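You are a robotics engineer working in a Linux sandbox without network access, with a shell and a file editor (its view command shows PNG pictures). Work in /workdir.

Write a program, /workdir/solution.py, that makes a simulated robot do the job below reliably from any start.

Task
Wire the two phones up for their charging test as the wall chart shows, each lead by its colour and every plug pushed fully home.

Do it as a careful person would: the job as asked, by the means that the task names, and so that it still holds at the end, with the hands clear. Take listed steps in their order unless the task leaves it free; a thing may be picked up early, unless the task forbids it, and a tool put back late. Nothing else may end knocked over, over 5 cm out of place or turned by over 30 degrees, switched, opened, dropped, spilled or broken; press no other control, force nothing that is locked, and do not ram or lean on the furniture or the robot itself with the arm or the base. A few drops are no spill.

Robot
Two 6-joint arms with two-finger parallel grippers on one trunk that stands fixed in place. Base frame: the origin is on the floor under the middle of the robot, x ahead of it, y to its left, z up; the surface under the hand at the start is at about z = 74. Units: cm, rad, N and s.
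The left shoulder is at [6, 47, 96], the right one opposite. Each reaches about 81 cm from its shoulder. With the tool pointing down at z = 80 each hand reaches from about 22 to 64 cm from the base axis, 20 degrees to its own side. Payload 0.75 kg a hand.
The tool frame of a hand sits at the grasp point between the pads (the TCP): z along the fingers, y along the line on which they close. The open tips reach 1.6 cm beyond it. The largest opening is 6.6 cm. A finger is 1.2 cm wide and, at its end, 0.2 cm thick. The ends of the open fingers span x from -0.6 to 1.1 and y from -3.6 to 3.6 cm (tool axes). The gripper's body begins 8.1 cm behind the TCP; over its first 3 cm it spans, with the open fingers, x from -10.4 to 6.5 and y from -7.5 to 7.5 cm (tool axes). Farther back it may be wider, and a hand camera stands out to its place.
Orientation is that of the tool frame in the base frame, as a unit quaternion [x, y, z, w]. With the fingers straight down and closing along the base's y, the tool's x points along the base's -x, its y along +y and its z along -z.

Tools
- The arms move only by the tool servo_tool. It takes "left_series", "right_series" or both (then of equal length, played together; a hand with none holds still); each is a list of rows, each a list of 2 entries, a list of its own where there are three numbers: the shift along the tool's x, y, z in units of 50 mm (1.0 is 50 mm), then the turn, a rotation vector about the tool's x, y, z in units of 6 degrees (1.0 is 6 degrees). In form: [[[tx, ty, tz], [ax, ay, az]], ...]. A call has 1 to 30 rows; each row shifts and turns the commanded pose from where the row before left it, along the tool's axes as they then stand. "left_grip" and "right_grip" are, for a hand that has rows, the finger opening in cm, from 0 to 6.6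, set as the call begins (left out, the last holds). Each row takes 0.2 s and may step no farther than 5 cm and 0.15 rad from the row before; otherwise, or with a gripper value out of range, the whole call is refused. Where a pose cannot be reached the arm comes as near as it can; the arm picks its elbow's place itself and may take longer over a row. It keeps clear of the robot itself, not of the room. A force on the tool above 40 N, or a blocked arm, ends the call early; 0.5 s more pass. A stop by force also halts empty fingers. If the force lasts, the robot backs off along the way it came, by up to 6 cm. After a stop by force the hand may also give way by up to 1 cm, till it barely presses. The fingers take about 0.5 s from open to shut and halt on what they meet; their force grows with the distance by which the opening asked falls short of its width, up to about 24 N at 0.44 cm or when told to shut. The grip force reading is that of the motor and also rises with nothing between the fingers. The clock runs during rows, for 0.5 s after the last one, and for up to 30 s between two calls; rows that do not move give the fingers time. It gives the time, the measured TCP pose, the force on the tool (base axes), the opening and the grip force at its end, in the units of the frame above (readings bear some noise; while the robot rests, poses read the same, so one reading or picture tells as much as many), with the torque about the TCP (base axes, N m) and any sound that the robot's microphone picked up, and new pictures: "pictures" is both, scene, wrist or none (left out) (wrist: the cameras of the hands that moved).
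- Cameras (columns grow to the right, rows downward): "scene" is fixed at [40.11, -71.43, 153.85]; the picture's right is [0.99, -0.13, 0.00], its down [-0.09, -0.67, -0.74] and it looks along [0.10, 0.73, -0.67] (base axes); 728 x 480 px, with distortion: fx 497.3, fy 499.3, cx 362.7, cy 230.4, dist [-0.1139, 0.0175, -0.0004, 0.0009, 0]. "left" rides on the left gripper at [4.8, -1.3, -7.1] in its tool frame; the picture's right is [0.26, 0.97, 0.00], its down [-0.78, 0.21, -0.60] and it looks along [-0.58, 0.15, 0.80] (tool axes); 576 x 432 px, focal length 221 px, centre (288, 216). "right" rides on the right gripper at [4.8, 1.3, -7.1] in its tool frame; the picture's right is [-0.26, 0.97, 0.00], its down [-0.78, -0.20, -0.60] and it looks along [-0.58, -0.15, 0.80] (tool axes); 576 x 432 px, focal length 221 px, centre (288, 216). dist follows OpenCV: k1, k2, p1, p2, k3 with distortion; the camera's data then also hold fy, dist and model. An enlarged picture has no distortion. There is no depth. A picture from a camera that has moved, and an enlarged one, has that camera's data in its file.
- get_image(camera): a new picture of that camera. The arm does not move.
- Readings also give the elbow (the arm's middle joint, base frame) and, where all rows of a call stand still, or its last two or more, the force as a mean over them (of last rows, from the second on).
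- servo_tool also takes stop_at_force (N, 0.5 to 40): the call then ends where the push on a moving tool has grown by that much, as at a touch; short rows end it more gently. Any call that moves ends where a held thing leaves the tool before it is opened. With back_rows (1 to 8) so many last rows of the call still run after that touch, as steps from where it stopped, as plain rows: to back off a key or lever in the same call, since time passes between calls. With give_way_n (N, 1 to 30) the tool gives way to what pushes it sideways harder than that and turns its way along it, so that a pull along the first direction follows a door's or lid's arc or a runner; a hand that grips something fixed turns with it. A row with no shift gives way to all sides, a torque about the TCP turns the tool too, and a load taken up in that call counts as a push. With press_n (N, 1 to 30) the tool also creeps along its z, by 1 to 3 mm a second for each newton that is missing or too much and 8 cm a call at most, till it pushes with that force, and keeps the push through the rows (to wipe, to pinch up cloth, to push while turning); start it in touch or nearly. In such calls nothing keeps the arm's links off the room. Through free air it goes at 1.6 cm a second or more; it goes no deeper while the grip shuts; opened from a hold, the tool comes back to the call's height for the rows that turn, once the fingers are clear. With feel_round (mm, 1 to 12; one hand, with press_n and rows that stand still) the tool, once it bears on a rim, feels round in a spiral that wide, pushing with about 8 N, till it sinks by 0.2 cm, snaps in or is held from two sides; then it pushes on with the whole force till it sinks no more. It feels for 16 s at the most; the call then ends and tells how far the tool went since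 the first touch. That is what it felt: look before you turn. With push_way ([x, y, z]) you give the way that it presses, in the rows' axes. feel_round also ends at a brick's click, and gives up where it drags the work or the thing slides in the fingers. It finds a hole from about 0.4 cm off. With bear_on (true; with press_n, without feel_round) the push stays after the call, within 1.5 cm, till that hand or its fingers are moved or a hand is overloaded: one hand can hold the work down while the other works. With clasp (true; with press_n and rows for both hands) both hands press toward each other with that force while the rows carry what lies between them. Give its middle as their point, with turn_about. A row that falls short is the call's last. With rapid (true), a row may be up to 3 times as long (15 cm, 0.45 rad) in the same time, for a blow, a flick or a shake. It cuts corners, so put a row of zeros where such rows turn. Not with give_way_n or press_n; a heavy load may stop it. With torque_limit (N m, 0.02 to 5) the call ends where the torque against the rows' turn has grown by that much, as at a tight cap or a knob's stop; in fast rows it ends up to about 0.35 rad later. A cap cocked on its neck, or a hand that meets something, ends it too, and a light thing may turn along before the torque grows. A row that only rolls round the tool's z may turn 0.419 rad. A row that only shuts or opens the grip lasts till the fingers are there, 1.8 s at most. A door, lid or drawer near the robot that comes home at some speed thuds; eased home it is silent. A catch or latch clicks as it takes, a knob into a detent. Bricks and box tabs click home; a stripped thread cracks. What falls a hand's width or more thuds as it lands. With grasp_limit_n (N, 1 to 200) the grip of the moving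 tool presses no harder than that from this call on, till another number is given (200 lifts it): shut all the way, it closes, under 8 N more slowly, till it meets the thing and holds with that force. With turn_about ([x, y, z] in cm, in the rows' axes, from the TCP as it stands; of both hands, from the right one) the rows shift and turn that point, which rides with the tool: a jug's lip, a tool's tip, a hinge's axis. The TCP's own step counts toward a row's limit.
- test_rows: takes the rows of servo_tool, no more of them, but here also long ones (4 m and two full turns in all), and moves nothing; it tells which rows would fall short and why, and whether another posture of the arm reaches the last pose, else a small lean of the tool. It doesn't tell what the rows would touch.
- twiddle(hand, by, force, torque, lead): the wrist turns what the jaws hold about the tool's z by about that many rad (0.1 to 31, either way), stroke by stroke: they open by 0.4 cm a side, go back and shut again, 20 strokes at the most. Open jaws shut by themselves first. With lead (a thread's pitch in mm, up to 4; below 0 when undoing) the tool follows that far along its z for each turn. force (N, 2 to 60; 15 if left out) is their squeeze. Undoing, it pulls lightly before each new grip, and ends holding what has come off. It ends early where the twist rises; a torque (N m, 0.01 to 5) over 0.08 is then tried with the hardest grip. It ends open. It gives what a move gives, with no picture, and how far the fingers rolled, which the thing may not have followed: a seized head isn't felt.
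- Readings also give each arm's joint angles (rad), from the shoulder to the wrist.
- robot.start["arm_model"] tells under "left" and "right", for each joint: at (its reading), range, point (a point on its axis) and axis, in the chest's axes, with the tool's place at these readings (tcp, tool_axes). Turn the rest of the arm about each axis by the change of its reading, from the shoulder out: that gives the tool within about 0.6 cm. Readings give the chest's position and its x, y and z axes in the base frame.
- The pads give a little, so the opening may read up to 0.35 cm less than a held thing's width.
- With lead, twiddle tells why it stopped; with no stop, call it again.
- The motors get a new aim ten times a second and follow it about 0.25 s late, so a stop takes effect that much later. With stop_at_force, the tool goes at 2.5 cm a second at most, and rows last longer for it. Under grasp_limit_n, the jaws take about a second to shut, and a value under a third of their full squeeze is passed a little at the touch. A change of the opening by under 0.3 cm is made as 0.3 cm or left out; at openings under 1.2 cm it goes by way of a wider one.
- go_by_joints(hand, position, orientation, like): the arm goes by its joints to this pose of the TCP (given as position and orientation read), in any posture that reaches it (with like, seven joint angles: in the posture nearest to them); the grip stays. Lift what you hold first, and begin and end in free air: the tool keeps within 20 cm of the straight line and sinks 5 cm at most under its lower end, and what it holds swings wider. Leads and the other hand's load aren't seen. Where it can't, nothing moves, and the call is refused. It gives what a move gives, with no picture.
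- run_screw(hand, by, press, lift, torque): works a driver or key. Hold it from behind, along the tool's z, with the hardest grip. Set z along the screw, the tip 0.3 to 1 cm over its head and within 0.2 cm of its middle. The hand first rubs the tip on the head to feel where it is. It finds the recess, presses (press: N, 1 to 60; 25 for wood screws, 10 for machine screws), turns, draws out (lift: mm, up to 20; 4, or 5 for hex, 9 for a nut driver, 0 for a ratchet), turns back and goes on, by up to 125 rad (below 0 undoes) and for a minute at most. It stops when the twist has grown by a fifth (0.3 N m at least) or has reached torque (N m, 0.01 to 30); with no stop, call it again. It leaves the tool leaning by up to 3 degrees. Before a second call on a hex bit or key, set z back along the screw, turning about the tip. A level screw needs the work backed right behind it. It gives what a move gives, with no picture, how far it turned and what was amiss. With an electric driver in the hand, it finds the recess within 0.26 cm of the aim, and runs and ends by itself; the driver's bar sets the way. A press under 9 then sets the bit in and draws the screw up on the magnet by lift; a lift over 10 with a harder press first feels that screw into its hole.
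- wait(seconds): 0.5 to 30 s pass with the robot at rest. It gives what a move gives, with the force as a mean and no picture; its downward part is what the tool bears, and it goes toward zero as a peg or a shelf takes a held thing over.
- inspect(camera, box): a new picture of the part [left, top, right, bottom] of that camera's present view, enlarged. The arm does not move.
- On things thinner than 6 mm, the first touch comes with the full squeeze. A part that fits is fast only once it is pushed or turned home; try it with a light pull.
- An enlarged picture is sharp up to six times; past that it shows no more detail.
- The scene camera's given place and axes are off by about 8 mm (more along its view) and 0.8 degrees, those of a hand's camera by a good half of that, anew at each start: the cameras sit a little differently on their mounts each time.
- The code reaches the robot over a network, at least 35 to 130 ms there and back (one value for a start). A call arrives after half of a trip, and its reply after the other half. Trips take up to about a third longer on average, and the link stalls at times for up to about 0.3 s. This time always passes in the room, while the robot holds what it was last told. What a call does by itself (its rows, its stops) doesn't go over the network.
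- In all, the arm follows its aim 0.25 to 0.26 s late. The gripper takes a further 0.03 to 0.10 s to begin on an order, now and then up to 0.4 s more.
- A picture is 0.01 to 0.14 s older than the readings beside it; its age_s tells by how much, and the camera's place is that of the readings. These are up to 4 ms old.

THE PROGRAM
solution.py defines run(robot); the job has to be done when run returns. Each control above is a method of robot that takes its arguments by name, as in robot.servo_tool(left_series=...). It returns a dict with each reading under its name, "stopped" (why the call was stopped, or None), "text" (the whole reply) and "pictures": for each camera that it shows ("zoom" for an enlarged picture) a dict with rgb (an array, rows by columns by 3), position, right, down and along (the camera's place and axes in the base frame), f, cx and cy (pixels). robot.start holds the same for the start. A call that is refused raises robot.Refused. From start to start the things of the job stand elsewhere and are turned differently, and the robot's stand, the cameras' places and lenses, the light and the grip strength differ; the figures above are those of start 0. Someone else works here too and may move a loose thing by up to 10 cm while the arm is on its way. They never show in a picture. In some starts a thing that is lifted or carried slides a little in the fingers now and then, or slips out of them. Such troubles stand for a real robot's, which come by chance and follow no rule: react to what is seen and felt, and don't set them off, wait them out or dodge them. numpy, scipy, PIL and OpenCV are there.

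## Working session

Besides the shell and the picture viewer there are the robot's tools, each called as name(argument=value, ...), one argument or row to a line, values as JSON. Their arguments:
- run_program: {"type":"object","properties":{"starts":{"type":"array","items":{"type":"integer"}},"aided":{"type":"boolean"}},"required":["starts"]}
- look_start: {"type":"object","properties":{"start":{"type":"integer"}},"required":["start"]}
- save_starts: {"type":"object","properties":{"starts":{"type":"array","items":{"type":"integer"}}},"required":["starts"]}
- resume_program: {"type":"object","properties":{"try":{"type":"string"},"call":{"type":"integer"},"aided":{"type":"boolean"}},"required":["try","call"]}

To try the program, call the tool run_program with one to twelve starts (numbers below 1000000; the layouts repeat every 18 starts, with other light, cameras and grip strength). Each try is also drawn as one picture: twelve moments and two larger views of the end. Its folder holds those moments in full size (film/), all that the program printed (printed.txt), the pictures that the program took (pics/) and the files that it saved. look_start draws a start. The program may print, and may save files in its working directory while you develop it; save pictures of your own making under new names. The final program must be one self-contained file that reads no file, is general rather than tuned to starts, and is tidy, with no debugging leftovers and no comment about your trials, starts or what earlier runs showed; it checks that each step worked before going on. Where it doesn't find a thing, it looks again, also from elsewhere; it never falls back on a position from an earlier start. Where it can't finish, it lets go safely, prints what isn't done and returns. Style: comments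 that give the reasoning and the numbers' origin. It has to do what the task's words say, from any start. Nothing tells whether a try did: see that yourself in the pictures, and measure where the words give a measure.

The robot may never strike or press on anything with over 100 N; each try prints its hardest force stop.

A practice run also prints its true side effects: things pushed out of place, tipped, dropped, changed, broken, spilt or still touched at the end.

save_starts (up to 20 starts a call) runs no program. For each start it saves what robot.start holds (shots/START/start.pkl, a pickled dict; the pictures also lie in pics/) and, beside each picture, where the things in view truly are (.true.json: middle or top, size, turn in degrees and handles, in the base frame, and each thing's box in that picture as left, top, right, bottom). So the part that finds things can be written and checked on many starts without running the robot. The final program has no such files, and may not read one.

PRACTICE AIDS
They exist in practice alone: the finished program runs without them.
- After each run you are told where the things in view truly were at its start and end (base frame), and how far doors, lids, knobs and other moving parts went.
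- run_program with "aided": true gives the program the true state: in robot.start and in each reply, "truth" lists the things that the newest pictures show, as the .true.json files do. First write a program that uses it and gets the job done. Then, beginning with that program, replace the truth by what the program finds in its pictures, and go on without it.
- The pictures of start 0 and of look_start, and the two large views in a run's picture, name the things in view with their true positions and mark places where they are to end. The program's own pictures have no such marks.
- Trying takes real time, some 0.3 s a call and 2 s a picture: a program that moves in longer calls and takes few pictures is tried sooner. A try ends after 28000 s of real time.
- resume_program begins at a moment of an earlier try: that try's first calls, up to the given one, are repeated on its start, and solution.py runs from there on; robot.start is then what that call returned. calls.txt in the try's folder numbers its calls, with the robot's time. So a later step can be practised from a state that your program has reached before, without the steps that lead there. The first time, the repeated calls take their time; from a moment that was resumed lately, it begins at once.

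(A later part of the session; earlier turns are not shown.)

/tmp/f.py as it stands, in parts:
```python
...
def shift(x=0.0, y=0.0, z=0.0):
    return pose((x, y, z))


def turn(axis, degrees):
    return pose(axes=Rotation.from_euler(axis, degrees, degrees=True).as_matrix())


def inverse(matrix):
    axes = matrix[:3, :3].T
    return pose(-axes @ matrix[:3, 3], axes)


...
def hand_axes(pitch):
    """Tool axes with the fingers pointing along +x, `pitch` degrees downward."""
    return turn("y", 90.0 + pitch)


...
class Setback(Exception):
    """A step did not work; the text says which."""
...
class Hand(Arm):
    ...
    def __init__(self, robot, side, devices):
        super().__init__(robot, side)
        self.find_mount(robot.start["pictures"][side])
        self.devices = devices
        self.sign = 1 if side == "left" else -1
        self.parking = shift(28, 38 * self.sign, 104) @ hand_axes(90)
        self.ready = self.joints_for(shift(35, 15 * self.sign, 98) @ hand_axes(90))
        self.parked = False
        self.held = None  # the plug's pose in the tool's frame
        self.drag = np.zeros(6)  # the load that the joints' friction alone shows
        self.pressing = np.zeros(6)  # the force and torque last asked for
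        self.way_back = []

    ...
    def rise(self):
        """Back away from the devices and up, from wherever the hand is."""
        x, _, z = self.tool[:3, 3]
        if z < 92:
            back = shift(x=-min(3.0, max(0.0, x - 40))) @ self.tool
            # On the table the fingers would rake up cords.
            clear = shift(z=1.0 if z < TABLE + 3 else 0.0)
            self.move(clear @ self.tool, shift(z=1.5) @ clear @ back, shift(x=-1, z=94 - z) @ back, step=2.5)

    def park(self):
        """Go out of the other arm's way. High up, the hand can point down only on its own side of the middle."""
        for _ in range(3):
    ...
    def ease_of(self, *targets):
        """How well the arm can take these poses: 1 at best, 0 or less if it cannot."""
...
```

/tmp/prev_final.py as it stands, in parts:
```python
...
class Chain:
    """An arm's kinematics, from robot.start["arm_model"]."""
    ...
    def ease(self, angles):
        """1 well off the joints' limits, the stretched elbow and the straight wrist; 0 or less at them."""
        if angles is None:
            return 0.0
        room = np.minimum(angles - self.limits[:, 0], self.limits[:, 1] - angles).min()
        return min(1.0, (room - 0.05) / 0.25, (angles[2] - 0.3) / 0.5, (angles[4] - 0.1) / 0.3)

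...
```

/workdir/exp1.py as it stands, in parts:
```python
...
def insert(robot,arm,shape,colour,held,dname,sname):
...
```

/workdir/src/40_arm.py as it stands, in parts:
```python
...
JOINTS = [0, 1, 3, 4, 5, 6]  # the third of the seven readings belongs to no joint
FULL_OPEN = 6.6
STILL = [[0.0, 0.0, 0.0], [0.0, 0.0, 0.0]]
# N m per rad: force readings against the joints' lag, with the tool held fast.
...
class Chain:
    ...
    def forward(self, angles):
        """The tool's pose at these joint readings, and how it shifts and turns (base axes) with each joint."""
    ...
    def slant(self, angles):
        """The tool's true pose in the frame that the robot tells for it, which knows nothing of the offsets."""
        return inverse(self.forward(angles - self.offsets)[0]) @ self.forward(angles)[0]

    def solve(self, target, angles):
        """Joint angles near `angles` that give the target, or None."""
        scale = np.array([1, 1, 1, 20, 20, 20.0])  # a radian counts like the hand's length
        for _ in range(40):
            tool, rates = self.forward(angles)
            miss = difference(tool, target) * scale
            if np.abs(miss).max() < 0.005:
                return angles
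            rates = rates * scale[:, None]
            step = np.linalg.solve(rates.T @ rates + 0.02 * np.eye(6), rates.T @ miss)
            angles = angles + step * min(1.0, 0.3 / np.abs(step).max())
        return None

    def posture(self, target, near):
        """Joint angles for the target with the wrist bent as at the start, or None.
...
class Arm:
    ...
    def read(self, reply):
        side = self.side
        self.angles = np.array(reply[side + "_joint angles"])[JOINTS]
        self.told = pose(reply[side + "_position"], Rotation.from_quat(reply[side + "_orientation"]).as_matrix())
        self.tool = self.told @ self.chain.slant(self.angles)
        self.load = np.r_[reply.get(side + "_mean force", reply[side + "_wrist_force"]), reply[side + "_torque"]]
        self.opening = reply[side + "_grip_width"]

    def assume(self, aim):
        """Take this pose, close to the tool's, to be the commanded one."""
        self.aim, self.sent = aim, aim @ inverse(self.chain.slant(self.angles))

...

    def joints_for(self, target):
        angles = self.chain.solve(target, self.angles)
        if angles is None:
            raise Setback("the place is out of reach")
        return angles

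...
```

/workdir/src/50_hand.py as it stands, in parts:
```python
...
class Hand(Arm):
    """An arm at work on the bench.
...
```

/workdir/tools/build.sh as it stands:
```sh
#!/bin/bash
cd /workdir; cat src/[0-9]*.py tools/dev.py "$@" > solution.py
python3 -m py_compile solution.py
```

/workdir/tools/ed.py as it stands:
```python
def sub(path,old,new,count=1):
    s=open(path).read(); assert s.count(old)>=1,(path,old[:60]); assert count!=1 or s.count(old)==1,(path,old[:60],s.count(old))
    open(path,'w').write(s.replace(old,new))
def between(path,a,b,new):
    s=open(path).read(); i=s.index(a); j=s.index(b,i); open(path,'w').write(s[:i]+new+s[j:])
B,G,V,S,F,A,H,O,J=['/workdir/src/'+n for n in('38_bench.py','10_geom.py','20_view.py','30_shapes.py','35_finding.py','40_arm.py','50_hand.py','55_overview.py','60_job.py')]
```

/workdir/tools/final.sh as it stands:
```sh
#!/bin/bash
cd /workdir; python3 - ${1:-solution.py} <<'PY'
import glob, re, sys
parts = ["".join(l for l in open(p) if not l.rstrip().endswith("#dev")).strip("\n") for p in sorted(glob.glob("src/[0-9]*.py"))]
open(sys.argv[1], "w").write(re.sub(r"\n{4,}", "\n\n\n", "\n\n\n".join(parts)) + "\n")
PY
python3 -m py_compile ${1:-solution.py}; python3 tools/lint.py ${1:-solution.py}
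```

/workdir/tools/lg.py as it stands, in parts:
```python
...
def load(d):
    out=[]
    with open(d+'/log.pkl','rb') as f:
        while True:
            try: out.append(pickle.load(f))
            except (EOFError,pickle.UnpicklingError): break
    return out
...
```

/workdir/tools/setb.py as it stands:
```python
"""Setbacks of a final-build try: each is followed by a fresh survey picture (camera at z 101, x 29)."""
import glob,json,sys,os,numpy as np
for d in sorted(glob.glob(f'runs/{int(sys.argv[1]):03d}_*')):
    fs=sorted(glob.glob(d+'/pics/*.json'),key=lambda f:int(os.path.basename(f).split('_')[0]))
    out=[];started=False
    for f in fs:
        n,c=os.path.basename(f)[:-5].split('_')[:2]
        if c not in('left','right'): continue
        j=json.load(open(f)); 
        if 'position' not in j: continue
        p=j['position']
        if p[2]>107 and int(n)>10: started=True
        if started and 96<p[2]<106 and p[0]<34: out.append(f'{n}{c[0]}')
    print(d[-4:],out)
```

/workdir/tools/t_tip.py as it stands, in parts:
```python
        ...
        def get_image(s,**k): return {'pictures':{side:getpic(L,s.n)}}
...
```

```bash
cd /workdir; python3 tools/setb.py 47; python3 - <<'EOF'
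import cv2,glob,json,os,numpy as np
d='runs/047_start5412'
fs=sorted(glob.glob(d+'/pics/*.png'),key=lambda f:int(os.path.basename(f).split('_')[0]))
for f in fs[:48]:
    j=json.load(open(f[:-4]+'.json')); print(os.path.basename(f),np.round(j['position'],1),np.round(j['along'],2),round(j['f']))
ims=[cv2.resize(cv2.imread(f),(320,240)) for f in fs[:30]]
for im,f in zip(ims,fs): cv2.putText(im,os.path.basename(f)[:-4],(5,20),0,0.6,(0,255,255),2)
cv2.imwrite('view/a.png',np.vstack([np.hstack(ims[k:k+5]) for k in range(0,30,5)]))
EOF
```

```text
5412 ['057r', '068r', '117r', '128r', '165r', '175r', '211r', '221r', '256r', '265r', '300r', '309r', '343r', '353r', '387r', '396r', '430r', '439r', '715r', '724r', '745r', '755r', '776r', '785r', '807r', '816r', '838r', '847r', '868r', '878r', '942r', '951r', '973r', '982r', '1003r', '1012r', '1034r', '1043r', '1064r', '1074r', '1095r', '1104r', '1168r', '1177r', '1199r', '1208r', '1229r', '1238r', '1260r', '1269r', '1290r', '1299r', '1321r', '1330r']
5413 []
5414 []
5415 []
5416 []
5417 []
7202 []
7203 []
7207 []
7210 []
7214 []
7216 []
000_scene.png [  32.7 -120.3  165.2] [ 0.12  0.81 -0.57] 603
000_left.png [ 30.6  -1.8 105.3] [ 0.57  0.17 -0.81] 221
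000_right.png [ 27.2 -25.7 117.8] [ 0.57 -0.16 -0.81] 221
002_left.png [ 30.6  -1.8 105.2] [ 0.57  0.17 -0.81] 221
003_left.png [ 30.6  -1.8 105.2] [ 0.57  0.17 -0.81] 221
004_zoom.png [ 30.6  -1.8 105.2] [ 0.57  0.17 -0.81] 692
005_left.png [ 30.6  -1.8 105.2] [ 0.57  0.17 -0.81] 221
006_zoom.png [ 30.6  -1.8 105.2] [ 0.57  0.17 -0.81] 692
007_left.png [ 30.6  -1.8 105.2] [ 0.57  0.17 -0.81] 221
008_zoom.png [ 30.6  -1.8 105.2] [ 0.57  0.17 -0.81] 692
010_left.png [ 30.6  -1.8 105.2] [ 0.57  0.17 -0.81] 221
011_zoom.png [ 30.6  -1.8 105.2] [ 0.57  0.17 -0.81] 692
012_left.png [ 30.6  -1.8 105.2] [ 0.57  0.17 -0.81] 221
013_zoom.png [ 30.6  -1.8 105.2] [ 0.57  0.17 -0.81] 1061
014_left.png [ 30.6  -1.8 105.2] [ 0.57  0.17 -0.81] 221
015_zoom.png [ 30.6  -1.8 105.2] [ 0.57  0.17 -0.81] 1061
020_left.png [ 29.5   8.9 124.2] [ 0.74  0.13 -0.66] 221
021_left.png [ 29.5   8.9 124.2] [ 0.74  0.13 -0.66] 221
022_zoom.png [ 29.5   8.9 124.2] [ 0.74  0.13 -0.66] 995
023_left.png [ 29.5   8.9 124.2] [ 0.74  0.13 -0.66] 221
024_zoom.png [ 29.5   8.9 124.2] [ 0.74  0.13 -0.66] 995
025_left.png [ 29.5   8.9 124.2] [ 0.74  0.13 -0.66] 221
026_zoom.png [ 29.5   8.9 124.2] [ 0.74  0.13 -0.66] 995
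027_left.png [ 29.5   8.9 124.2] [ 0.74  0.13 -0.66] 221
029_zoom.png [ 29.5   8.9 124.2] [ 0.74  0.13 -0.66] 995
030_left.png [ 29.5   8.9 124.2] [ 0.74  0.13 -0.66] 221
031_zoom.png [ 29.5   8.9 124.2] [ 0.74  0.13 -0.66] 1327
032_left.png [ 29.5   8.9 124.2] [ 0.74  0.13 -0.66] 221
033_zoom.png [ 29.5   8.9 124.2] [ 0.74  0.13 -0.66] 1327
037_left.png [ 29.5   8.9 124.2] [ 0.74  0.13 -0.66] 221
038_left.png [ 29.5   8.9 124.2] [ 0.74  0.13 -0.66] 221
040_zoom.png [ 29.5   8.9 124.2] [ 0.74  0.13 -0.66] 995
041_left.png [ 29.5   8.9 124.2] [ 0.74  0.13 -0.66] 221
042_zoom.png [ 29.5   8.9 124.2] [ 0.74  0.13 -0.66] 995
043_left.png [ 29.5   8.9 124.2] [ 0.74  0.13 -0.66] 221
044_zoom.png [ 29.5   8.9 124.2] [ 0.74  0.13 -0.66] 995
045_left.png [ 29.5   8.9 124.2] [ 0.74  0.13 -0.66] 221
046_zoom.png [ 29.5   8.9 124.2] [ 0.74  0.13 -0.66] 995
047_left.png [ 29.5   8.9 124.2] [ 0.74  0.13 -0.66] 221
048_zoom.png [ 29.5   8.9 124.2] [ 0.74  0.13 -0.66] 1327
049_left.png [ 29.5   8.9 124.2] [ 0.74  0.13 -0.66] 221
050_zoom.png [ 29.5   8.9 124.2] [ 0.74  0.13 -0.66] 1327
057_right.png [ 28.5 -10.4 100.6] [ 0.91 -0.16 -0.37] 221
059_right.png [ 32.6 -18.   93.4] [ 0.95  0.21 -0.22] 221
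060_zoom.png [ 32.6 -18.   93.4] [ 0.95  0.21 -0.22] 569
064_right.png [ 38.6 -10.5 100.9] [ 0.79 -0.17 -0.59] 221
065_zoom.png [ 38.6 -10.5 100.9] [ 0.79 -0.17 -0.59] 514
068_right.png [32.6 -5.  96.2] [ 0.7  -0.57 -0.43] 221
```

View /workdir/view/a.png

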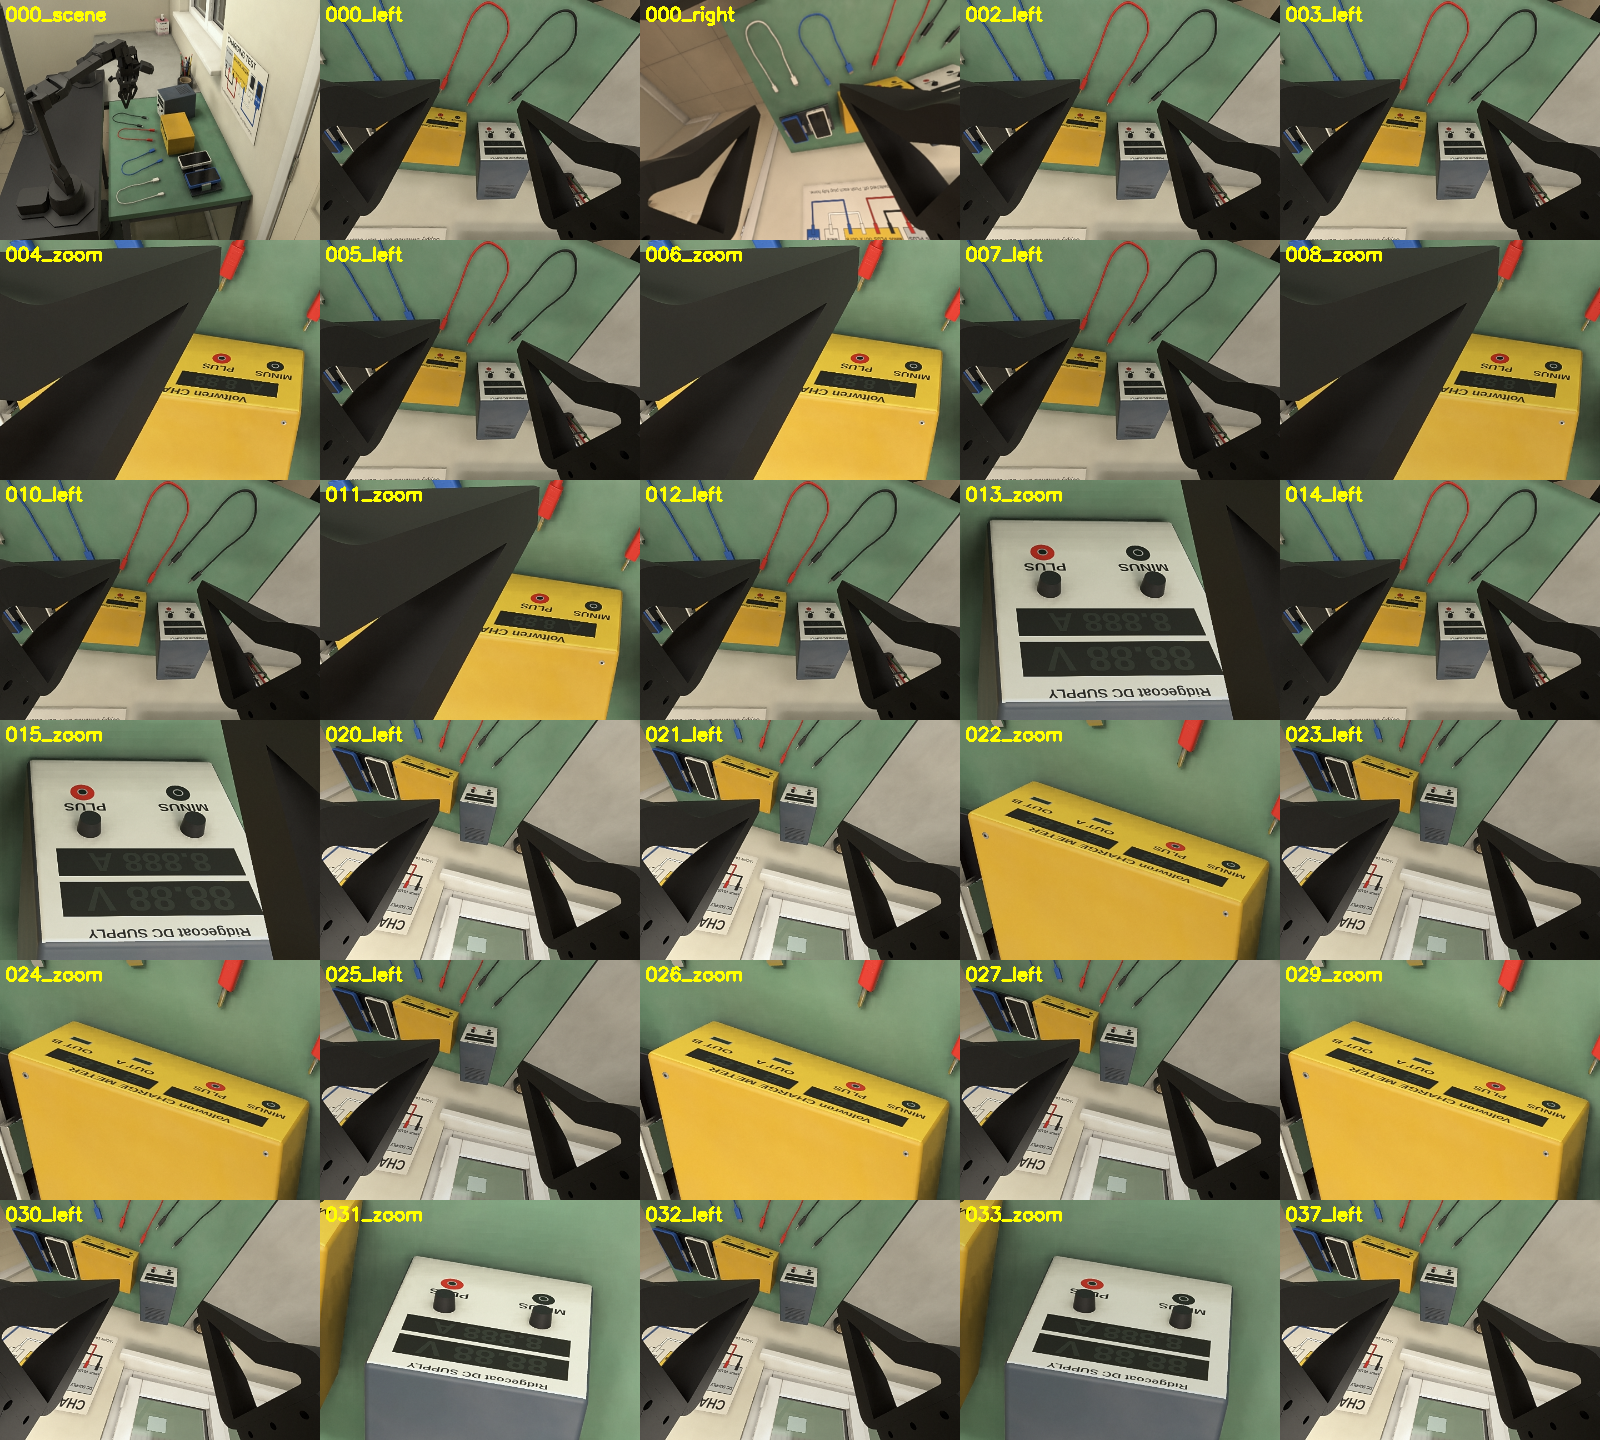

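save_starts(
  starts=[5412],
)

```text
shots/5412: start.pkl, pics/000_scene.true.json, pics/000_right.true.json, pics/000_left.true.json
```

```bash
cd /workdir && python3 - <<'EOF'
import pickle,numpy as np,solution as S
np.set_printoptions(precision=3,suppress=True,linewidth=160)
st=pickle.load(open('shots/5412/start.pkl','rb'))
for k,v in st.items():
    if k not in('pictures','arm_model','text','truth'): print(k,v)
class R: start=st
for side in('left','right'):
    h=S.Hand(R,side,[])
    print(side,'angles',h.angles,'ready',h.ready,'ease',h.chain.ease(h.ready)); print(h.chain.limits.T)
EOF
head -60 runs/047_start5412/calls.txt | awk '{printf "%s:%s:%s ", $1,$2,$4}'; ls shots | wc -l
```

```text
stopped None
clock 0.0
left_position [35.31, -0.46, 98.2]
left_orientation [0.003, 1.0, 0.013, -0.008]
left_wrist_force [0.4, 1.4, -0.9]
left_torque [0.03, 0.04, -0.01]
left_grip_width 6.6
left_grip_force 0.1
left_joint angles [1.018, 1.007, 0.0, 0.18, 0.0, 1.983, 1.011]
left_elbow [21.01, 22.7, 107.0]
right_position [31.93, -26.97, 110.59]
right_orientation [-0.002, 1.0, -0.005, -0.006]
right_wrist_force [0.0, 0.3, -0.8]
right_torque [-0.03, 0.01, 0.01]
right_grip_width 6.6
right_grip_force 0.0
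right_joint angles [0.658, -0.086, 0.0, 1.517, 0.0, 1.726, 0.654]
right_elbow [8.71, -44.89, 126.39]
chest position [-0.02, 0.01, 95.99]
chest axes [[1.0, 0.0004, 0.0], [-0.0004, 1.0, 0.0], [0.0, 0.0, 1.0]]
left angles [1.018 1.007 0.18  0.    1.983 1.011] ready [ 0.834  1.54  -1.089  0.001  2.692  0.834] ease -4.696968157926403
[[-3.054 -1.815  0.035 -3.054 -1.833 -3.054]
 [ 3.054  1.222  3.107  3.054  2.199  3.054]]
right angles [ 0.658 -0.086  1.517  0.     1.726  0.654] ready [0.834 0.267 1.484 0.001 1.391 0.833] ease 1.0
[[-3.054 -1.815  0.035 -3.054 -1.833 -3.054]
 [ 3.054  1.222  3.107  3.054  2.199  3.054]]
1:2.2:servo_tool 2:2.3:get_image 3:3.4:get_image 4:4.0:inspect 5:4.2:get_image 6:4.8:inspect 7:5.0:get_image 8:5.6:inspect 9:5.8:get_image 10:6.3:inspect 11:6.5:get_image 12:7.0:inspect 13:7.2:get_image 14:7.8:inspect 15:14.1:servo_tool 16:14.9:servo_tool 17:15.8:servo_tool 18:15.9:get_image 19:17.0:get_image 20:17.5:inspect 21:17.7:get_image 22:18.2:inspect 23:18.4:get_image 24:19.0:inspect 25:19.2:get_image 26:19.8:inspect 27:19.9:get_image 28:20.6:inspect 29:20.8:get_image 30:21.3:inspect 31:22.3:servo_tool 32:23.1:servo_tool 33:23.9:servo_tool 34:24.0:get_image 35:25.1:get_image 36:25.7:inspect 37:25.8:get_image 38:26.4:inspect 39:26.5:get_image 40:27.1:inspect 41:27.3:get_image 42:27.9:inspect 43:28.1:get_image 44:28.7:inspect 45:28.8:get_image 46:29.4:inspect 47:30.4:servo_tool 48:31.5:servo_tool 49:35.0:servo_tool 50:38.8:servo_tool 51:38.9:get_image 52:42.1:servo_tool 53:42.2:get_image 54:42.7:inspect 55:44.1:servo_tool 56:47.3:servo_tool 57:47.3:get_image 58:47.9:inspect 59:51.4:servo_tool 60:51.4:get_image 19
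```

save_starts(
  starts=[9000,9001,9002,9003,9004,9005,9006,9007,9008,9009,9010,9011,9012,9013,9014,9015,9016,9017,9030,9048],
)

```text
shots/9000: start.pkl, pics/000_scene.true.json, pics/000_right.true.json, pics/000_left.true.json
shots/9001: start.pkl, pics/000_scene.true.json, pics/000_right.true.json, pics/000_left.true.json
shots/9002: start.pkl, pics/000_scene.true.json, pics/000_right.true.json, pics/000_left.true.json
shots/9003: start.pkl, pics/000_scene.true.json, pics/000_right.true.json, pics/000_left.true.json
shots/9004: start.pkl, pics/000_scene.true.json, pics/000_right.true.json, pics/000_left.true.json
shots/9005: start.pkl, pics/000_scene.true.json, pics/000_right.true.json, pics/000_left.true.json
shots/9006: start.pkl, pics/000_scene.true.json, pics/000_right.true.json, pics/000_left.true.json
shots/9007: start.pkl, pics/000_scene.true.json, pics/000_right.true.json, pics/000_left.true.json
shots/9008: start.pkl, pics/000_scene.true.json, pics/000_right.true.json, pics/000_left.true.json
shots/9009: start.pkl, pics/000_scene.true.json, pics/000_right.true.json, pics/000_left.true.json
shots/9010: start.pkl, pics/000_scene.true.json, pics/000_right.true.json, pics/000_left.true.json
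shots/9011: start.pkl, pics/000_scene.true.json, pics/000_right.true.json, pics/000_left.true.json
shots/9012: start.pkl, pics/000_scene.true.json, pics/000_right.true.json, pics/000_left.true.json
shots/9013: start.pkl, pics/000_scene.true.json, pics/000_right.true.json, pics/000_left.true.json
shots/9014: start.pkl, pics/000_scene.true.json, pics/000_right.true.json, pics/000_left.true.json
shots/9015: start.pkl, pics/000_scene.true.json, pics/000_right.true.json, pics/000_left.true.json
shots/9016: start.pkl, pics/000_scene.true.json, pics/000_right.true.json, pics/000_left.true.json
shots/9017: start.pkl, pics/000_scene.true.json, pics/000_right.true.json, pics/000_left.true.json
shots/9030: start.pkl, pics/000_scene.true.json, pics/000_right.true.json, pics/000_left.true.json
shots/9048: start.pkl, pics/000_scene.true.json, pics/000_right.true.json, pics/000_left.true.json
```

```bash
cd /workdir
python3 - <<'EOF'
import glob,json,numpy as np,os,pickle
np.set_printoptions(precision=2,suppress=True,linewidth=160)
seen={}
for d in sorted(glob.glob('runs/*_start*')):
    s=int(d.split('start')[1])
    try: seen[s]=[json.load(open(f'{d}/pics/000_{h}.json'))['position'] for h in('left','right')]
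    except Exception as e: pass
P=np.array(list(seen.values())); print(len(P)); 
for k in (0,1): print(P[:,k].min(0),P[:,k].max(0))
by={}
for s,p in seen.items(): by.setdefault(s%18,[]).append(p)
for l in sorted(by): a=np.array(by[l]); print(l,len(a),a.min(0).ravel(),a.max(0).ravel())
for f in sorted(glob.glob('shots/*/start.pkl'),key=lambda f:int(f.split('/')[1])):
    st=pickle.load(open(f,'rb')); s=int(f.split('/')[1])
    print(s,s%18,np.array(st['left_joint angles'])[[0,1,3,4,5]],np.array(st['right_joint angles'])[[0,1,3,4,5]])
EOF
sed -n 1,200p tools/dev.py | grep -n "go_by\|def \|class " | head -40
```

```text
128
[ 21.49  -1.85 105.31] [ 41.25  35.63 119.27]
[ 21.37 -39.26 106.17] [ 41.55  -3.15 119.34]
0 6 [ 21.61  10.91 106.35  21.99 -13.74 109.45] [ 28.19  15.12 116.41  29.01  -6.12 114.58]
1 5 [ 21.76   9.8  110.65  27.32 -13.33 108.93] [ 31.72  19.03 115.83  29.07  -8.59 112.7 ]
2 7 [ 23.98  -1.83 105.77  26.81 -37.04 112.15] [ 30.48   2.39 112.86  38.75 -23.67 118.76]
3 10 [ 24.29  16.   110.59  22.7   -9.55 106.19] [ 33.38  24.91 119.27  30.    -4.94 114.45]
4 7 [ 24.33  18.31 109.37  23.32  -9.15 106.25] [ 33.95  29.32 117.52  29.86  -4.12 113.09]
5 6 [ 25.88  16.55 110.58  22.85  -8.96 106.26] [ 41.25  35.63 117.97  30.11  -3.95 114.83]
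6 6 [ 28.62   7.29 106.18  21.37 -17.65 114.49] [ 29.6   10.41 112.15  26.73 -11.34 118.26]
7 11 [ 23.28   5.23 106.14  24.9  -31.12 108.88] [ 29.91   8.55 113.59  39.57 -16.64 119.34]
8 9 [ 21.49  10.36 106.34  27.17 -13.95 108.68] [ 32.69  19.35 116.04  28.67  -9.44 113.08]
9 8 [ 26.12  15.99 109.3   23.34  -9.44 106.17] [ 34.04  25.94 117.28  30.03  -3.15 112.29]
10 8 [ 24.09  -0.61 106.05  27.49 -39.26 108.59] [ 30.59   5.69 113.34  36.49 -23.37 118.07]
11 8 [ 22.12   6.08 106.04  21.97 -18.3  106.43] [ 29.66  13.18 113.66  32.42  -9.75 116.3 ]
12 6 [ 24.14  -1.85 105.31  27.03 -34.78 108.76] [ 30.61   1.61 113.64  36.01 -25.74 117.77]
13 7 [ 22.78   6.99 106.18  21.86 -18.99 110.11] [ 29.64  12.21 113.71  31.77 -10.33 118.05]
14 7 [ 25.05  18.02 109.62  22.7   -7.83 106.23] [ 36.1   29.08 118.19  30.07  -3.85 114.66]
15 5 [ 23.75  -1.01 106.11  23.86 -35.95 109.91] [ 30.35   3.51 112.53  41.55 -19.71 118.93]
16 7 [ 21.63   8.13 106.18  21.38 -20.14 106.37] [ 29.3   12.56 114.39  33.39  -9.96 116.61]
17 5 [ 22.95   7.1  106.21  27.03 -18.57 106.4 ] [ 29.4   11.27 114.01  32.11 -12.19 113.36]
0 0 [0.88 0.17 1.39 0.   1.6 ] [0.89 0.21 1.37 0.   1.59]
1 1 [1.04 0.21 1.27 0.   1.68] [0.89 0.21 1.44 0.   1.51]
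2 2 [0.99 0.74 0.56 0.   1.86] [ 0.68 -0.01  1.6   0.    1.57]
3 3 [0.68 0.   1.66 0.   1.51] [ 0.93  0.4   1.25 -0.    1.52]
4 4 [ 0.46  0.03  1.51 -0.    1.61] [1.08 0.44 0.95 0.   1.77]
5 5 [0.69 0.05 1.55 0.   1.56] [0.93 0.38 1.27 0.   1.51]
6 6 [0.93 0.41 1.06 0.   1.7 ] [0.88 0.16 1.22 0.   1.78]
7 7 [0.95 0.5  1.09 0.   1.58] [0.86 0.05 1.31 0.   1.8 ]
8 8 [0.89 0.23 1.37 0.   1.56] [0.89 0.19 1.41 0.   1.56]
9 9 [0.7  0.13 1.53 0.   1.51] [0.92 0.36 1.3  0.   1.5 ]
10 10 [1.   0.76 0.63 0.   1.77] [ 0.67 -0.02  1.61  0.    1.58]
11 11 [0.92 0.34 1.33 0.   1.49] [0.88 0.14 1.46 0.   1.57]
12 12 [1.01 0.9  0.37 0.   1.9 ] [ 0.45 -0.2   1.93  0.    1.43]
13 13 [0.9  0.3  1.4  0.   1.47] [1.04 0.2  1.24 0.   1.73]
14 14 [0.7  0.12 1.53 0.   1.51] [0.95 0.51 0.99 0.   1.67]
15 15 [1.1  0.61 0.72 0.   1.84] [ 0.67 -0.04  1.52  0.    1.69]
16 16 [0.9  0.28 1.32 0.   1.56] [0.74 0.24 1.48 0.   1.44]
17 17 [1.06 0.31 1.12 0.   1.74] [0.88 0.17 1.35 0.   1.64]
5412 12 [1.02 1.01 0.18 0.   1.98] [ 0.66 -0.09  1.52  0.    1.73]
9000 0 [0.88 0.14 1.33 0.   1.69] [1.05 0.27 1.16 0.   1.73]
9001 1 [0.88 0.15 1.35 0.   1.67] [1.04 0.19 1.24 0.   1.74]
9002 2 [0.96 0.57 0.97 0.   1.63] [ 0.66 -0.08  1.64  0.    1.61]
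9003 3 [0.68 0.04 1.42 0.   1.7 ] [0.97 0.58 0.95 0.   1.63]
9004 4 [0.87 0.09 1.25 0.   1.82] [0.93 0.38 1.18 0.   1.6 ]
9005 5 [0.87 0.09 1.44 0.   1.63] [0.93 0.41 1.11 0.   1.64]
9006 6 [0.89 0.24 1.48 0.   1.44] [0.9  0.23 1.29 0.   1.65]
9007 7 [0.93 0.42 1.21 0.   1.53] [0.68 0.   1.45 0.   1.71]
9008 8 [0.9  0.24 1.36 0.   1.56] [0.91 0.28 1.34 0.   1.54]
9009 9 [0.87 0.08 1.38 0.   1.71] [0.95 0.5  0.98 0.   1.68]
9010 10 [1.09 0.52 0.78 0.   1.86] [ 0.67 -0.05  1.62  0.    1.59]
9011 11 [0.9  0.26 1.46 0.   1.45] [0.88 0.13 1.37 0.   1.66]
9012 12 [0.98 0.63 0.87 0.   1.67] [ 0.44 -0.1   1.72  0.    1.54]
9013 13 [0.74 0.28 1.42 0.   1.46] [0.74 0.24 1.42 0.   1.51]
9014 14 [0.68 0.   1.68 0.   1.48] [1.09 0.5  0.82 0.   1.85]
9015 15 [ 0.97  0.59  0.94 -0.    1.64] [ 0.55 -0.17  1.9   0.    1.43]
9016 16 [0.94 0.46 0.99 0.   1.72] [0.88 0.17 1.19 0.   1.8 ]
9017 17 [0.93 0.39 1.27 0.   1.51] [0.72 0.19 1.43 0.   1.55]
9030 12 [0.97 0.62 0.78 0.   1.77] [0.24 0.12 1.53 0.   1.51]
9048 12 [1.12 0.67 0.8  0.   1.7 ] [0.36 0.15 1.4  0.   1.61]
5:class Log:
6:    def __init__(self,robot):
11:    def _put(self,name,kw,rep):
17:    def __getattr__(self,name):
18:        def call(**kw):
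27:def _vi(self,picture,*a):
30:def draw(view,outline,where,im=None):
42:def fit_outline(view,outline_of,*a,**k):
44:def keep(f,tag=''):
49:def six(T):
51:def resumed(robot,run):
61:def note(arm,*a):
65:def finish(robot):
70:def _ji(self,robot):
74:def dump_state(n,path='states.pkl'):
80:def set_state(job,st):
86:def note_sightings(job,sightings):
88:def resume_job(robot,run,call):
101:def tr(robot,*keys):
```

```bash
cd /workdir && cp solution.py old/final_047.py && python3 - <<'EOF'
exec(open('tools/ed.py').read())
sub(A,'''FULL_OPEN = 6.6
''','''STRAIGHT_ELBOW = 0.2  # its reading where the arm model reaches farthest; the joint's stop is just past that
BENT = np.array([0.8, 0.3, 1.5, 0.0, 1.4, 0.8])  # a posture with the hand pointing down before the trunk
FULL_OPEN = 6.6
''')
sub(A,'''        """Joint angles near `angles` that give the target, or None."""''',
'''        """Joint angles near `angles` that give the target with the elbow on its bent side, or None."""''')
sub(A,'''            angles = angles + step * min(1.0, 0.3 / np.abs(step).max())
''','''            angles = angles + step * min(1.0, 0.3 / np.abs(step).max())
            angles[2] = max(angles[2], STRAIGHT_ELBOW + 0.02)
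''')
sub(A,'''    def joints_for(self, target):
''','''    def fold(self, target):
        """Go by the joints to this pose in free air. Rows cannot do that from a straight elbow: it may bend backward."""
        angles = self.chain.posture(target, BENT)
        told = target @ inverse(self.chain.slant(angles))
        try:
            reply = self.robot.go_by_joints(hand=self.side, position=told[:3, 3].tolist(),
                                            orientation=Rotation.from_matrix(told[:3, :3]).as_quat().tolist(),
                                            like=np.insert(angles, 2, 0.0).tolist())
        except self.robot.Refused as refusal:
            raise Setback(f"a move was refused ({refusal})") from refusal
        self.read(reply)
        self.twin.read(reply)
        self.assume(self.tool if reply["stopped"] else target)

    def joints_for(self, target):
''')
sub(H,'''        self.ready = self.joints_for(shift(35, 15 * self.sign, 98) @ hand_axes(90))
''','''        self.ready = self.chain.posture(shift(35, 15 * self.sign, 98) @ hand_axes(90), BENT)
''')
sub(H,'''        """Back away from the devices and up, from wherever the hand is."""''','''        """Back away from the devices and up, from wherever the hand is, to where the arm can move freely."""''')
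sub(H,'''shift(x=-1, z=94 - z) @ back, step=2.5)
''','''shift(x=-1, z=94 - z) @ back, step=2.5)
        if self.angles[2] < STRAIGHT_ELBOW + 0.1 and self.tool[2, 3] > 92:
            self.fold(self.parking)
''')
EOF
sed -i 's|"""Go by the joints to this pose in free air. Rows cannot do that from a straight elbow: it may bend backward."""|"""Go by the joints to this pose in free air. Under rows, a straight elbow may bend backward to its stop."""|' src/40_arm.py
bash tools/final.sh /tmp/f.py
cp /tmp/f.py /tmp/fnew.py; cp old/final_047.py /tmp/fold.py
cd /tmp && python3 - <<'EOF'
import pickle,numpy as np,fnew as N,fold as O,glob
np.set_printoptions(precision=3,suppress=True,linewidth=160)
for s in (5412,12,9014,0):
    st=pickle.load(open(f'/workdir/shots/{s}/start.pkl','rb'))
    class R: start=st
    for side in('left','right'):
        h=N.Hand(R,side,[]); o=O.Hand(R,side,[])
        a=h.ready.copy(); rs=[]
        for e in np.arange(0.1,0.3,0.005):
            a[2]=e; T=h.chain.forward(a)[0]
            rs.append((np.linalg.norm(T[:3,3]-20*T[:3,2]-h.chain.points[1]),e))
        print(s,side,h.ready,o.ready,'self',h.chain.solve(h.tool,h.angles),'park',h.chain.posture(h.parking,N.BENT),max(rs))
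# old and new solver over random work poses
rng=np.random.default_rng(0); d=[]
for k in range(1500):
    T=N.shift(rng.uniform(28,60),rng.uniform(-45,20),rng.uniform(75,105))@N.turn('z',rng.uniform(-45,45))@N.hand_axes(rng.uniform(20,93))@N.turn('z',rng.uniform(-40,40))
    d.append((max(0,o.ease_of(T)),max(0,h.ease_of(T))))
d=np.array(d); print((d>0).sum(0),(np.abs(d[:,0]-d[:,1])>0.01).sum(),d[np.abs(d[:,0]-d[:,1])>0.01])
EOF
cd /workdir; cat exp8.py | head -30; sed -n 1,26p tools/dev.py; sed -n 58,72p tools/dev.py
```

```text
undefined set()
unused [] []
attrs never read set()
self-attrs undefined set()
long []
5412 left [0.834 0.268 1.482 0.    1.392 0.833] [ 0.834  1.54  -1.089  0.001  2.692  0.834] self None park [ 0.389 -0.398  2.034  0.     1.506  0.387] (np.float64(60.57676693347176), np.float64(0.1950000000000001))
5412 right [0.834 0.267 1.484 0.001 1.391 0.833] [0.834 0.267 1.484 0.001 1.391 0.833] self [ 0.657 -0.086  1.517 -0.     1.727  0.653] park [ 0.387 -0.399  2.035  0.     1.506  0.387] (np.float64(60.5843421389941), np.float64(0.1950000000000001))
12 left [0.834 0.267 1.484 0.001 1.391 0.833] [0.834 0.267 1.484 0.001 1.391 0.833] self [1.013 0.898 0.37  0.    1.897 1.007] park [ 0.388 -0.399  2.036  0.     1.505  0.387] (np.float64(60.57851386158856), np.float64(0.1950000000000001))
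12 right [0.834 0.268 1.483 0.001 1.391 0.834] [0.834 0.268 1.483 0.001 1.391 0.834] self [ 0.445 -0.201  1.932  0.002  1.429  0.442] park [ 0.389 -0.398  2.036  0.     1.505  0.388] (np.float64(60.56761800625985), np.float64(0.1950000000000001))
9014 left [0.834 0.267 1.484 0.001 1.392 0.833] [0.834 0.267 1.484 0.001 1.392 0.833] self [ 0.675  0.003  1.68  -0.     1.481  0.673] park [ 0.387 -0.399  2.035  0.     1.506  0.387] (np.float64(60.575851393396746), np.float64(0.1950000000000001))
9014 right [0.835 0.268 1.482 0.001 1.392 0.834] [0.835 0.268 1.482 0.001 1.392 0.834] self [1.085 0.5   0.812 0.    1.853 1.077] park [ 0.389 -0.398  2.034  0.     1.506  0.388] (np.float64(60.57360099531278), np.float64(0.1950000000000001))
0 left [0.834 0.267 1.484 0.001 1.391 0.834] [0.834 0.267 1.484 0.001 1.391 0.834] self [0.883 0.174 1.393 0.001 1.597 0.88 ] park [ 0.388 -0.399  2.036  0.     1.505  0.387] (np.float64(60.58374679392766), np.float64(0.1950000000000001))
0 right [0.834 0.268 1.484 0.001 1.391 0.833] [0.834 0.267 1.484 0.001 1.391 0.833] self [ 0.89   0.204  1.373 -0.     1.585  0.886] park [ 0.388 -0.399  2.036  0.     1.505  0.387] (np.float64(60.572349254413304), np.float64(0.1950000000000001))
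[1065 1065] 0 []
COUNT={}
def nth(key,*ns):
    COUNT[key]=COUNT.get(key,0)+1; return COUNT[key] in ns
def drop(hand,why):
    note(hand,'INJECT drop',why); hand.play([],grip=3.2,rest=3); hand.play([],grip=0,rest=4)
def wrap(cls,name,before):
    old=getattr(cls,name)
    def new(self,*a,**k):
        before(self,*a); return old(self,*a,**k)
    setattr(cls,name,new)
def _see_socket(hand,end,reach,*a):
    if reach==2.0:
        if nth('lookout',2): drop(hand,'at lookout')
        if COUNT['lookout']==6:
            note(hand,'INJECT device'); end.device.pose=end.device.pose@shift(2,5)@turn('z',8)
def _grasp(hand,end,plug,*a):
    if nth('grasp',5):
        note(hand,'INJECT plug'); plug[:3,3]+=(-3,5,0)
def _sweep(hand,end,across):
    if nth('sweep',6): drop(hand,'before socket')
def _put(hand,end,plug):
    if hand.opening>.5 and nth('put',1): drop(hand,'aside')
def _slide(hand,end):
    if nth('put_in',2,9):
        note(hand,'INJECT slide'); hand.held=hand.held@shift(-1.8)@turn('y',7)@shift(1.8+.3,0,.15)
wrap(Hand,'see_socket',_see_socket); wrap(Hand,'grasp',_grasp); wrap(Hand,'sweep',_sweep); wrap(Hand,'put_down',_put); wrap(Hand,'put_in',_slide)

# ---- dev only ----
import pickle, sys
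np.set_printoptions(precision=2, suppress=True, linewidth=170)
class Log:
    def __init__(self,robot):
        global ROBOT; ROBOT=self
        self.r=robot; self.start=robot.start; self.Refused=robot.Refused
        self.f=open('log.pkl','wb'); self.n=0; self.truth={}
        self._put('start',{},robot.start)
    def _put(self,name,kw,rep):
        d={k:v for k,v in rep.items() if k!='pictures'}
        if rep.get('truth'): self.truth=rep['truth']
        d['pictures']={c:{a:(b if a!='rgb' else cv2.imencode('.png',b)[1]) for a,b in p.items()} for c,p in (rep.get('pictures') or {}).items()}
        for p in (rep.get('pictures') or {}).values(): p['call']=self.n
        pickle.dump((self.n,name,kw,d),self.f); self.f.flush()
    def __getattr__(self,name):
        def call(**kw):
            dump_state(self.n)
            rep=getattr(self.r,name)(**kw); self.n+=1; self._put(name,kw,rep)
            odd=[l for l in rep.get('text','').split('\n') if l and not l.startswith(('left_','right_','chest','clock','left joints','right joints')) and 'times; it has' not in l and name=='servo_tool']
            odd=[l[:110] for l in odd if not l.startswith('stops so far')]
            if odd and LOGF: print(f'   [{self.n}]',odd,file=LOGF,flush=True)
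            return rep
        return call
_vinit=View.__init__
    for h,a in arms.items(): a.calibrate(first['pictures'][h]); a.read(now); a.aim=a.tool
    return robot,arms
LOGF=None; ROBOT=None
def note(arm,*a):
    global LOGF
    LOGF=LOGF or open('notes.txt','w')
    print(ROBOT.n if ROBOT else 0,arm.side[0].upper() if arm else '-',*[round(x,2) if isinstance(x,float) else x for x in a],file=LOGF,flush=True)
def finish(robot):
    robot.get_image(camera='scene')

JOB=None; STATEF=None
_jinit=Job.__init__
def _ji(self,robot):
    global JOB
    _jinit(self,robot); JOB=self
```

```bash
cd /workdir && sed -n 72,125p tools/dev.py | grep -n "def run" -A12; cat > exp10.py <<'EOF'
_run=run
def run(robot):
    st=robot.start
    if st['left_joint angles'][3]>0.3:
        k=int(abs(st['left_position'][0])*100)%2
        for side,e in (('left',(0.1,0.26)[k]),('right',(0.26,0.1)[k])):
            c=Chain(st,side); a=np.array([0.75,0.95,e,0,2.19-e,0.75]); a[4]=min(a[4],2.1); T=c.forward(a)[0]
            r=robot.go_by_joints(hand=side,position=T[:3,3].tolist(),orientation=Rotation.from_matrix(T[:3,:3]).as_quat().tolist(),like=np.insert(a,2,0).tolist())
            print(side,r[side+'_joint angles'],r[side+'_position'])
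        r=robot.wait(seconds=1)
        pics={c:robot.get_image(camera=c)['pictures'][c] for c in('left','right')}
        class P:
            start={**st,**r,'pictures':pics}; Refused=robot.Refused
            def __getattr__(self,n): return getattr(robot,n)
        return _run(P())
    _run(robot)
EOF
bash tools/build.sh exp10.py; tail -22 tools/dev.py
```

```text
    hs,es,ds=st
    for h,s in zip(job.hands,hs): h.__dict__.update(s); h.chain.offsets=s['offsets']
    for e,o in zip(job.ends,es): e.home,e.roll,side,e.pitch,e.moves,e.snagged=o; e.hand=side and job.hands[side=='right']
    for d,o in zip(job.devices,ds): d.pose,d.sure=o
    job.calibrated=True
def note_sightings(job,sightings):
    pickle.dump([(h.side,d.name,*r) for h,d,*r in sightings],open('sightings.pkl','wb'))
def resume_job(robot,run,call):
    import glob
    d=glob.glob(f'/workdir/runs/{run}')[0]
    first=pickle.load(open(d+'/log.pkl','rb'))[3]
    for p in first['pictures'].values(): p['rgb']=cv2.imdecode(p['rgb'],1)
    now=dict(robot.start); robot=Log(robot); robot.start=first
    job=Job(robot); f=open(d+'/states.pkl','rb')
    while True:
        n,*st=pickle.load(f)
        if n==call: break
    set_state(job,st)
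    for h in job.hands: h.read(now)
    return robot,job
def tr(robot,*keys):
    return [(t['name'][:11],t['centre'],t.get('yaw'),t.get('tilt')) for t in robot.truth if any(k in t['name'] for k in keys) and 'lead' not in t['name']]
```

run_program(
  starts=[5412,9002,9014],
  aided=true,
)

```text
start 5412: the program ran to its end; ended at 859 s after 551 calls; force stops 0; side effects: none; picture: runs/050_start5412/film.png
truly, at the start (base frame, cm): red lead middle [33.3, 0.8, 74.3]; red banana plug middle [45.8, 1.4, 74.5], turned -106.0 degrees; red banana plug middle [43.6, -6.3, 74.5], turned -106.0 degrees; black lead middle [30.2, 15.2, 74.3]; black banana plug middle [42.6, 13.4, 74.5], turned -117.0 degrees; black banana plug middle [38.9, 6.3, 74.5], turned -117.0 degrees; blue lead middle [34.3, -22.0, 74.2]; blue wide usb plug middle [43.5, -14.2, 74.5], turned -69.0 degrees; blue small usb plug middle [46.4, -21.6, 74.4], turned -69.0 degrees; white lead middle [32.0, -38.4, 74.2]; white wide usb plug middle [42.8, -32.9, 74.5], turned -82.0 degrees; white small usb plug middle [43.9, -40.8, 74.4], turned -82.0 degrees; charge meter middle [57.7, -8.6, 78.8], turned -88.0 degrees; bench supply middle [61.3, 13.0, 81.5], turned -79.0 degrees
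truly, at the end (base frame, cm): red lead middle [40.6, -0.4, 79.1]; red banana plug middle [51.5, 8.0, 78.0], turned -79.0 degrees; red banana plug middle [49.6, -5.9, 78.0], turned -88.0 degrees; black lead middle [38.6, 5.9, 76.1]; black banana plug middle [50.3, 13.9, 78.0], turned -79.0 degrees; black banana plug middle [49.4, -1.4, 78.0], turned -88.0 degrees; blue lead middle [42.5, -29.2, 76.0]; blue wide usb plug middle [49.6, -16.4, 78.0], turned -87.0 degrees; blue small usb plug middle [54.8, -39.3, 78.0], turned -86.0 degrees; white lead middle [41.1, -21.1, 76.1]; white wide usb plug middle [49.5, -11.7, 78.0], turned -87.0 degrees; white small usb plug middle [53.8, -28.4, 78.0], turned -85.0 degrees; phone holder middle [63.2, -33.1, 76.3], turned -85.0 degrees

start 9002: the program ran to its end; ended at 971 s after 567 calls; force stops 0; side effects: none; picture: runs/050_start9002/film.png
truly, at the start (base frame, cm): red lead middle [29.6, 0.0, 74.3]; red banana plug middle [41.8, -2.6, 74.5], turned -121.0 degrees; red banana plug middle [37.7, -9.5, 74.5], turned -121.0 degrees; black lead middle [34.0, 10.6, 74.3]; black banana plug middle [46.4, 11.9, 74.5], turned -103.0 degrees; black banana plug middle [44.7, 4.1, 74.5], turned -103.0 degrees; blue lead middle [27.1, -17.4, 74.2]; blue wide usb plug middle [39.0, -15.1, 74.5], turned -99.0 degrees; blue small usb plug middle [37.8, -23.0, 74.4], turned -99.0 degrees; white lead middle [30.0, -33.2, 74.2]; white wide usb plug middle [41.6, -29.6, 74.5], turned -92.0 degrees; white small usb plug middle [41.3, -37.6, 74.4], turned -92.0 degrees; charge meter middle [58.0, -9.5, 78.8], turned -90.0 degrees; bench supply middle [63.8, 11.0, 81.5], turned -77.0 degrees; phone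 holder middle [61.3, -33.0, 76.3], turned -98.0 degrees
truly, at the end (base frame, cm): red lead middle [40.7, 0.1, 76.4]; red banana plug middle [54.1, 5.7, 78.0], turned -77.0 degrees; red banana plug middle [50.0, -6.5, 78.0], turned -90.0 degrees; black lead middle [40.0, 5.1, 76.0]; black banana plug middle [52.7, 11.5, 78.0], turned -77.0 degrees; black banana plug middle [50.0, -2.0, 78.0], turned -90.0 degrees; blue lead middle [40.2, -27.0, 76.0]; blue wide usb plug middle [49.6, -17.0, 78.0], turned -90.0 degrees; blue small usb plug middle [51.7, -37.1, 78.0], turned -99.0 degrees; white lead middle [40.6, -19.6, 76.2]; white wide usb plug middle [49.7, -12.3, 78.0], turned -90.0 degrees; white small usb plug middle [53.2, -26.3, 78.0], turned -98.0 degrees; phone holder middle [61.3, -33.0, 76.3], turned -98.0 degrees
left [0.752, 0.853, 0.0, 0.319, -0.002, 1.979, 0.757] [45.42, 10.13, 102.88]
right [0.745, 0.953, 0.0, 0.291, 0.002, 1.923, 0.744] [47.04, -9.15, 98.21]

start 9014: the program ran to its end; ended at 887 s after 560 calls; force stops 0; side effects: none; picture: runs/050_start9014/film.png
truly, at the start (base frame, cm): red lead middle [37.8, 15.5, 74.3]; red banana plug middle [49.5, 19.8, 74.5], turned -88.0 degrees; red banana plug middle [49.7, 11.8, 74.5], turned -88.0 degrees; black lead middle [28.7, 23.4, 74.2]; black banana plug middle [41.2, 24.3, 74.5], turned -104.0 degrees; black banana plug middle [39.0, 16.7, 74.6], turned -103.0 degrees; blue lead middle [32.1, 2.6, 74.2]; blue wide usb plug middle [43.5, 6.5, 74.5], turned -90.0 degrees; blue small usb plug middle [43.5, -1.5, 74.4], turned -90.0 degrees; white lead middle [34.5, -13.7, 74.2]; white wide usb plug middle [46.2, -10.8, 74.5], turned -95.0 degrees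; white small usb plug middle [45.5, -18.8, 74.4], turned -95.0 degrees; charge meter middle [62.7, 11.8, 78.8], turned -86.0 degrees; bench supply middle [67.5, 30.3, 81.5], turned -91.0 degrees
truly, at the end (base frame, cm): red lead middle [44.3, 21.8, 76.0]; red banana plug middle [56.9, 27.5, 78.0], turned -91.0 degrees; red banana plug middle [54.4, 14.2, 78.0], turned -86.0 degrees; black lead middle [44.3, 26.7, 76.1]; black banana plug middle [57.0, 33.5, 78.0], turned -91.0 degrees; black banana plug middle [54.1, 18.6, 78.0], turned -86.0 degrees; blue lead middle [43.6, -7.4, 76.0]; blue wide usb plug middle [54.9, 3.7, 78.0], turned -86.0 degrees; blue small usb plug middle [52.2, -19.3, 78.0], turned -91.0 degrees; white lead middle [42.8, 1.0, 76.0]; white wide usb plug middle [54.5, 8.3, 78.0], turned -85.0 degrees; white small usb plug middle [52.3, -8.4, 78.0], turned -90.0 degrees
left [0.744, 0.979, 0.0, 0.241, 0.0, 1.95, 0.744] [47.11, 9.16, 98.13]
right [0.747, 0.869, 0.0, 0.29, -0.002, 1.998, 0.752] [45.59, -10.35, 102.87]
```

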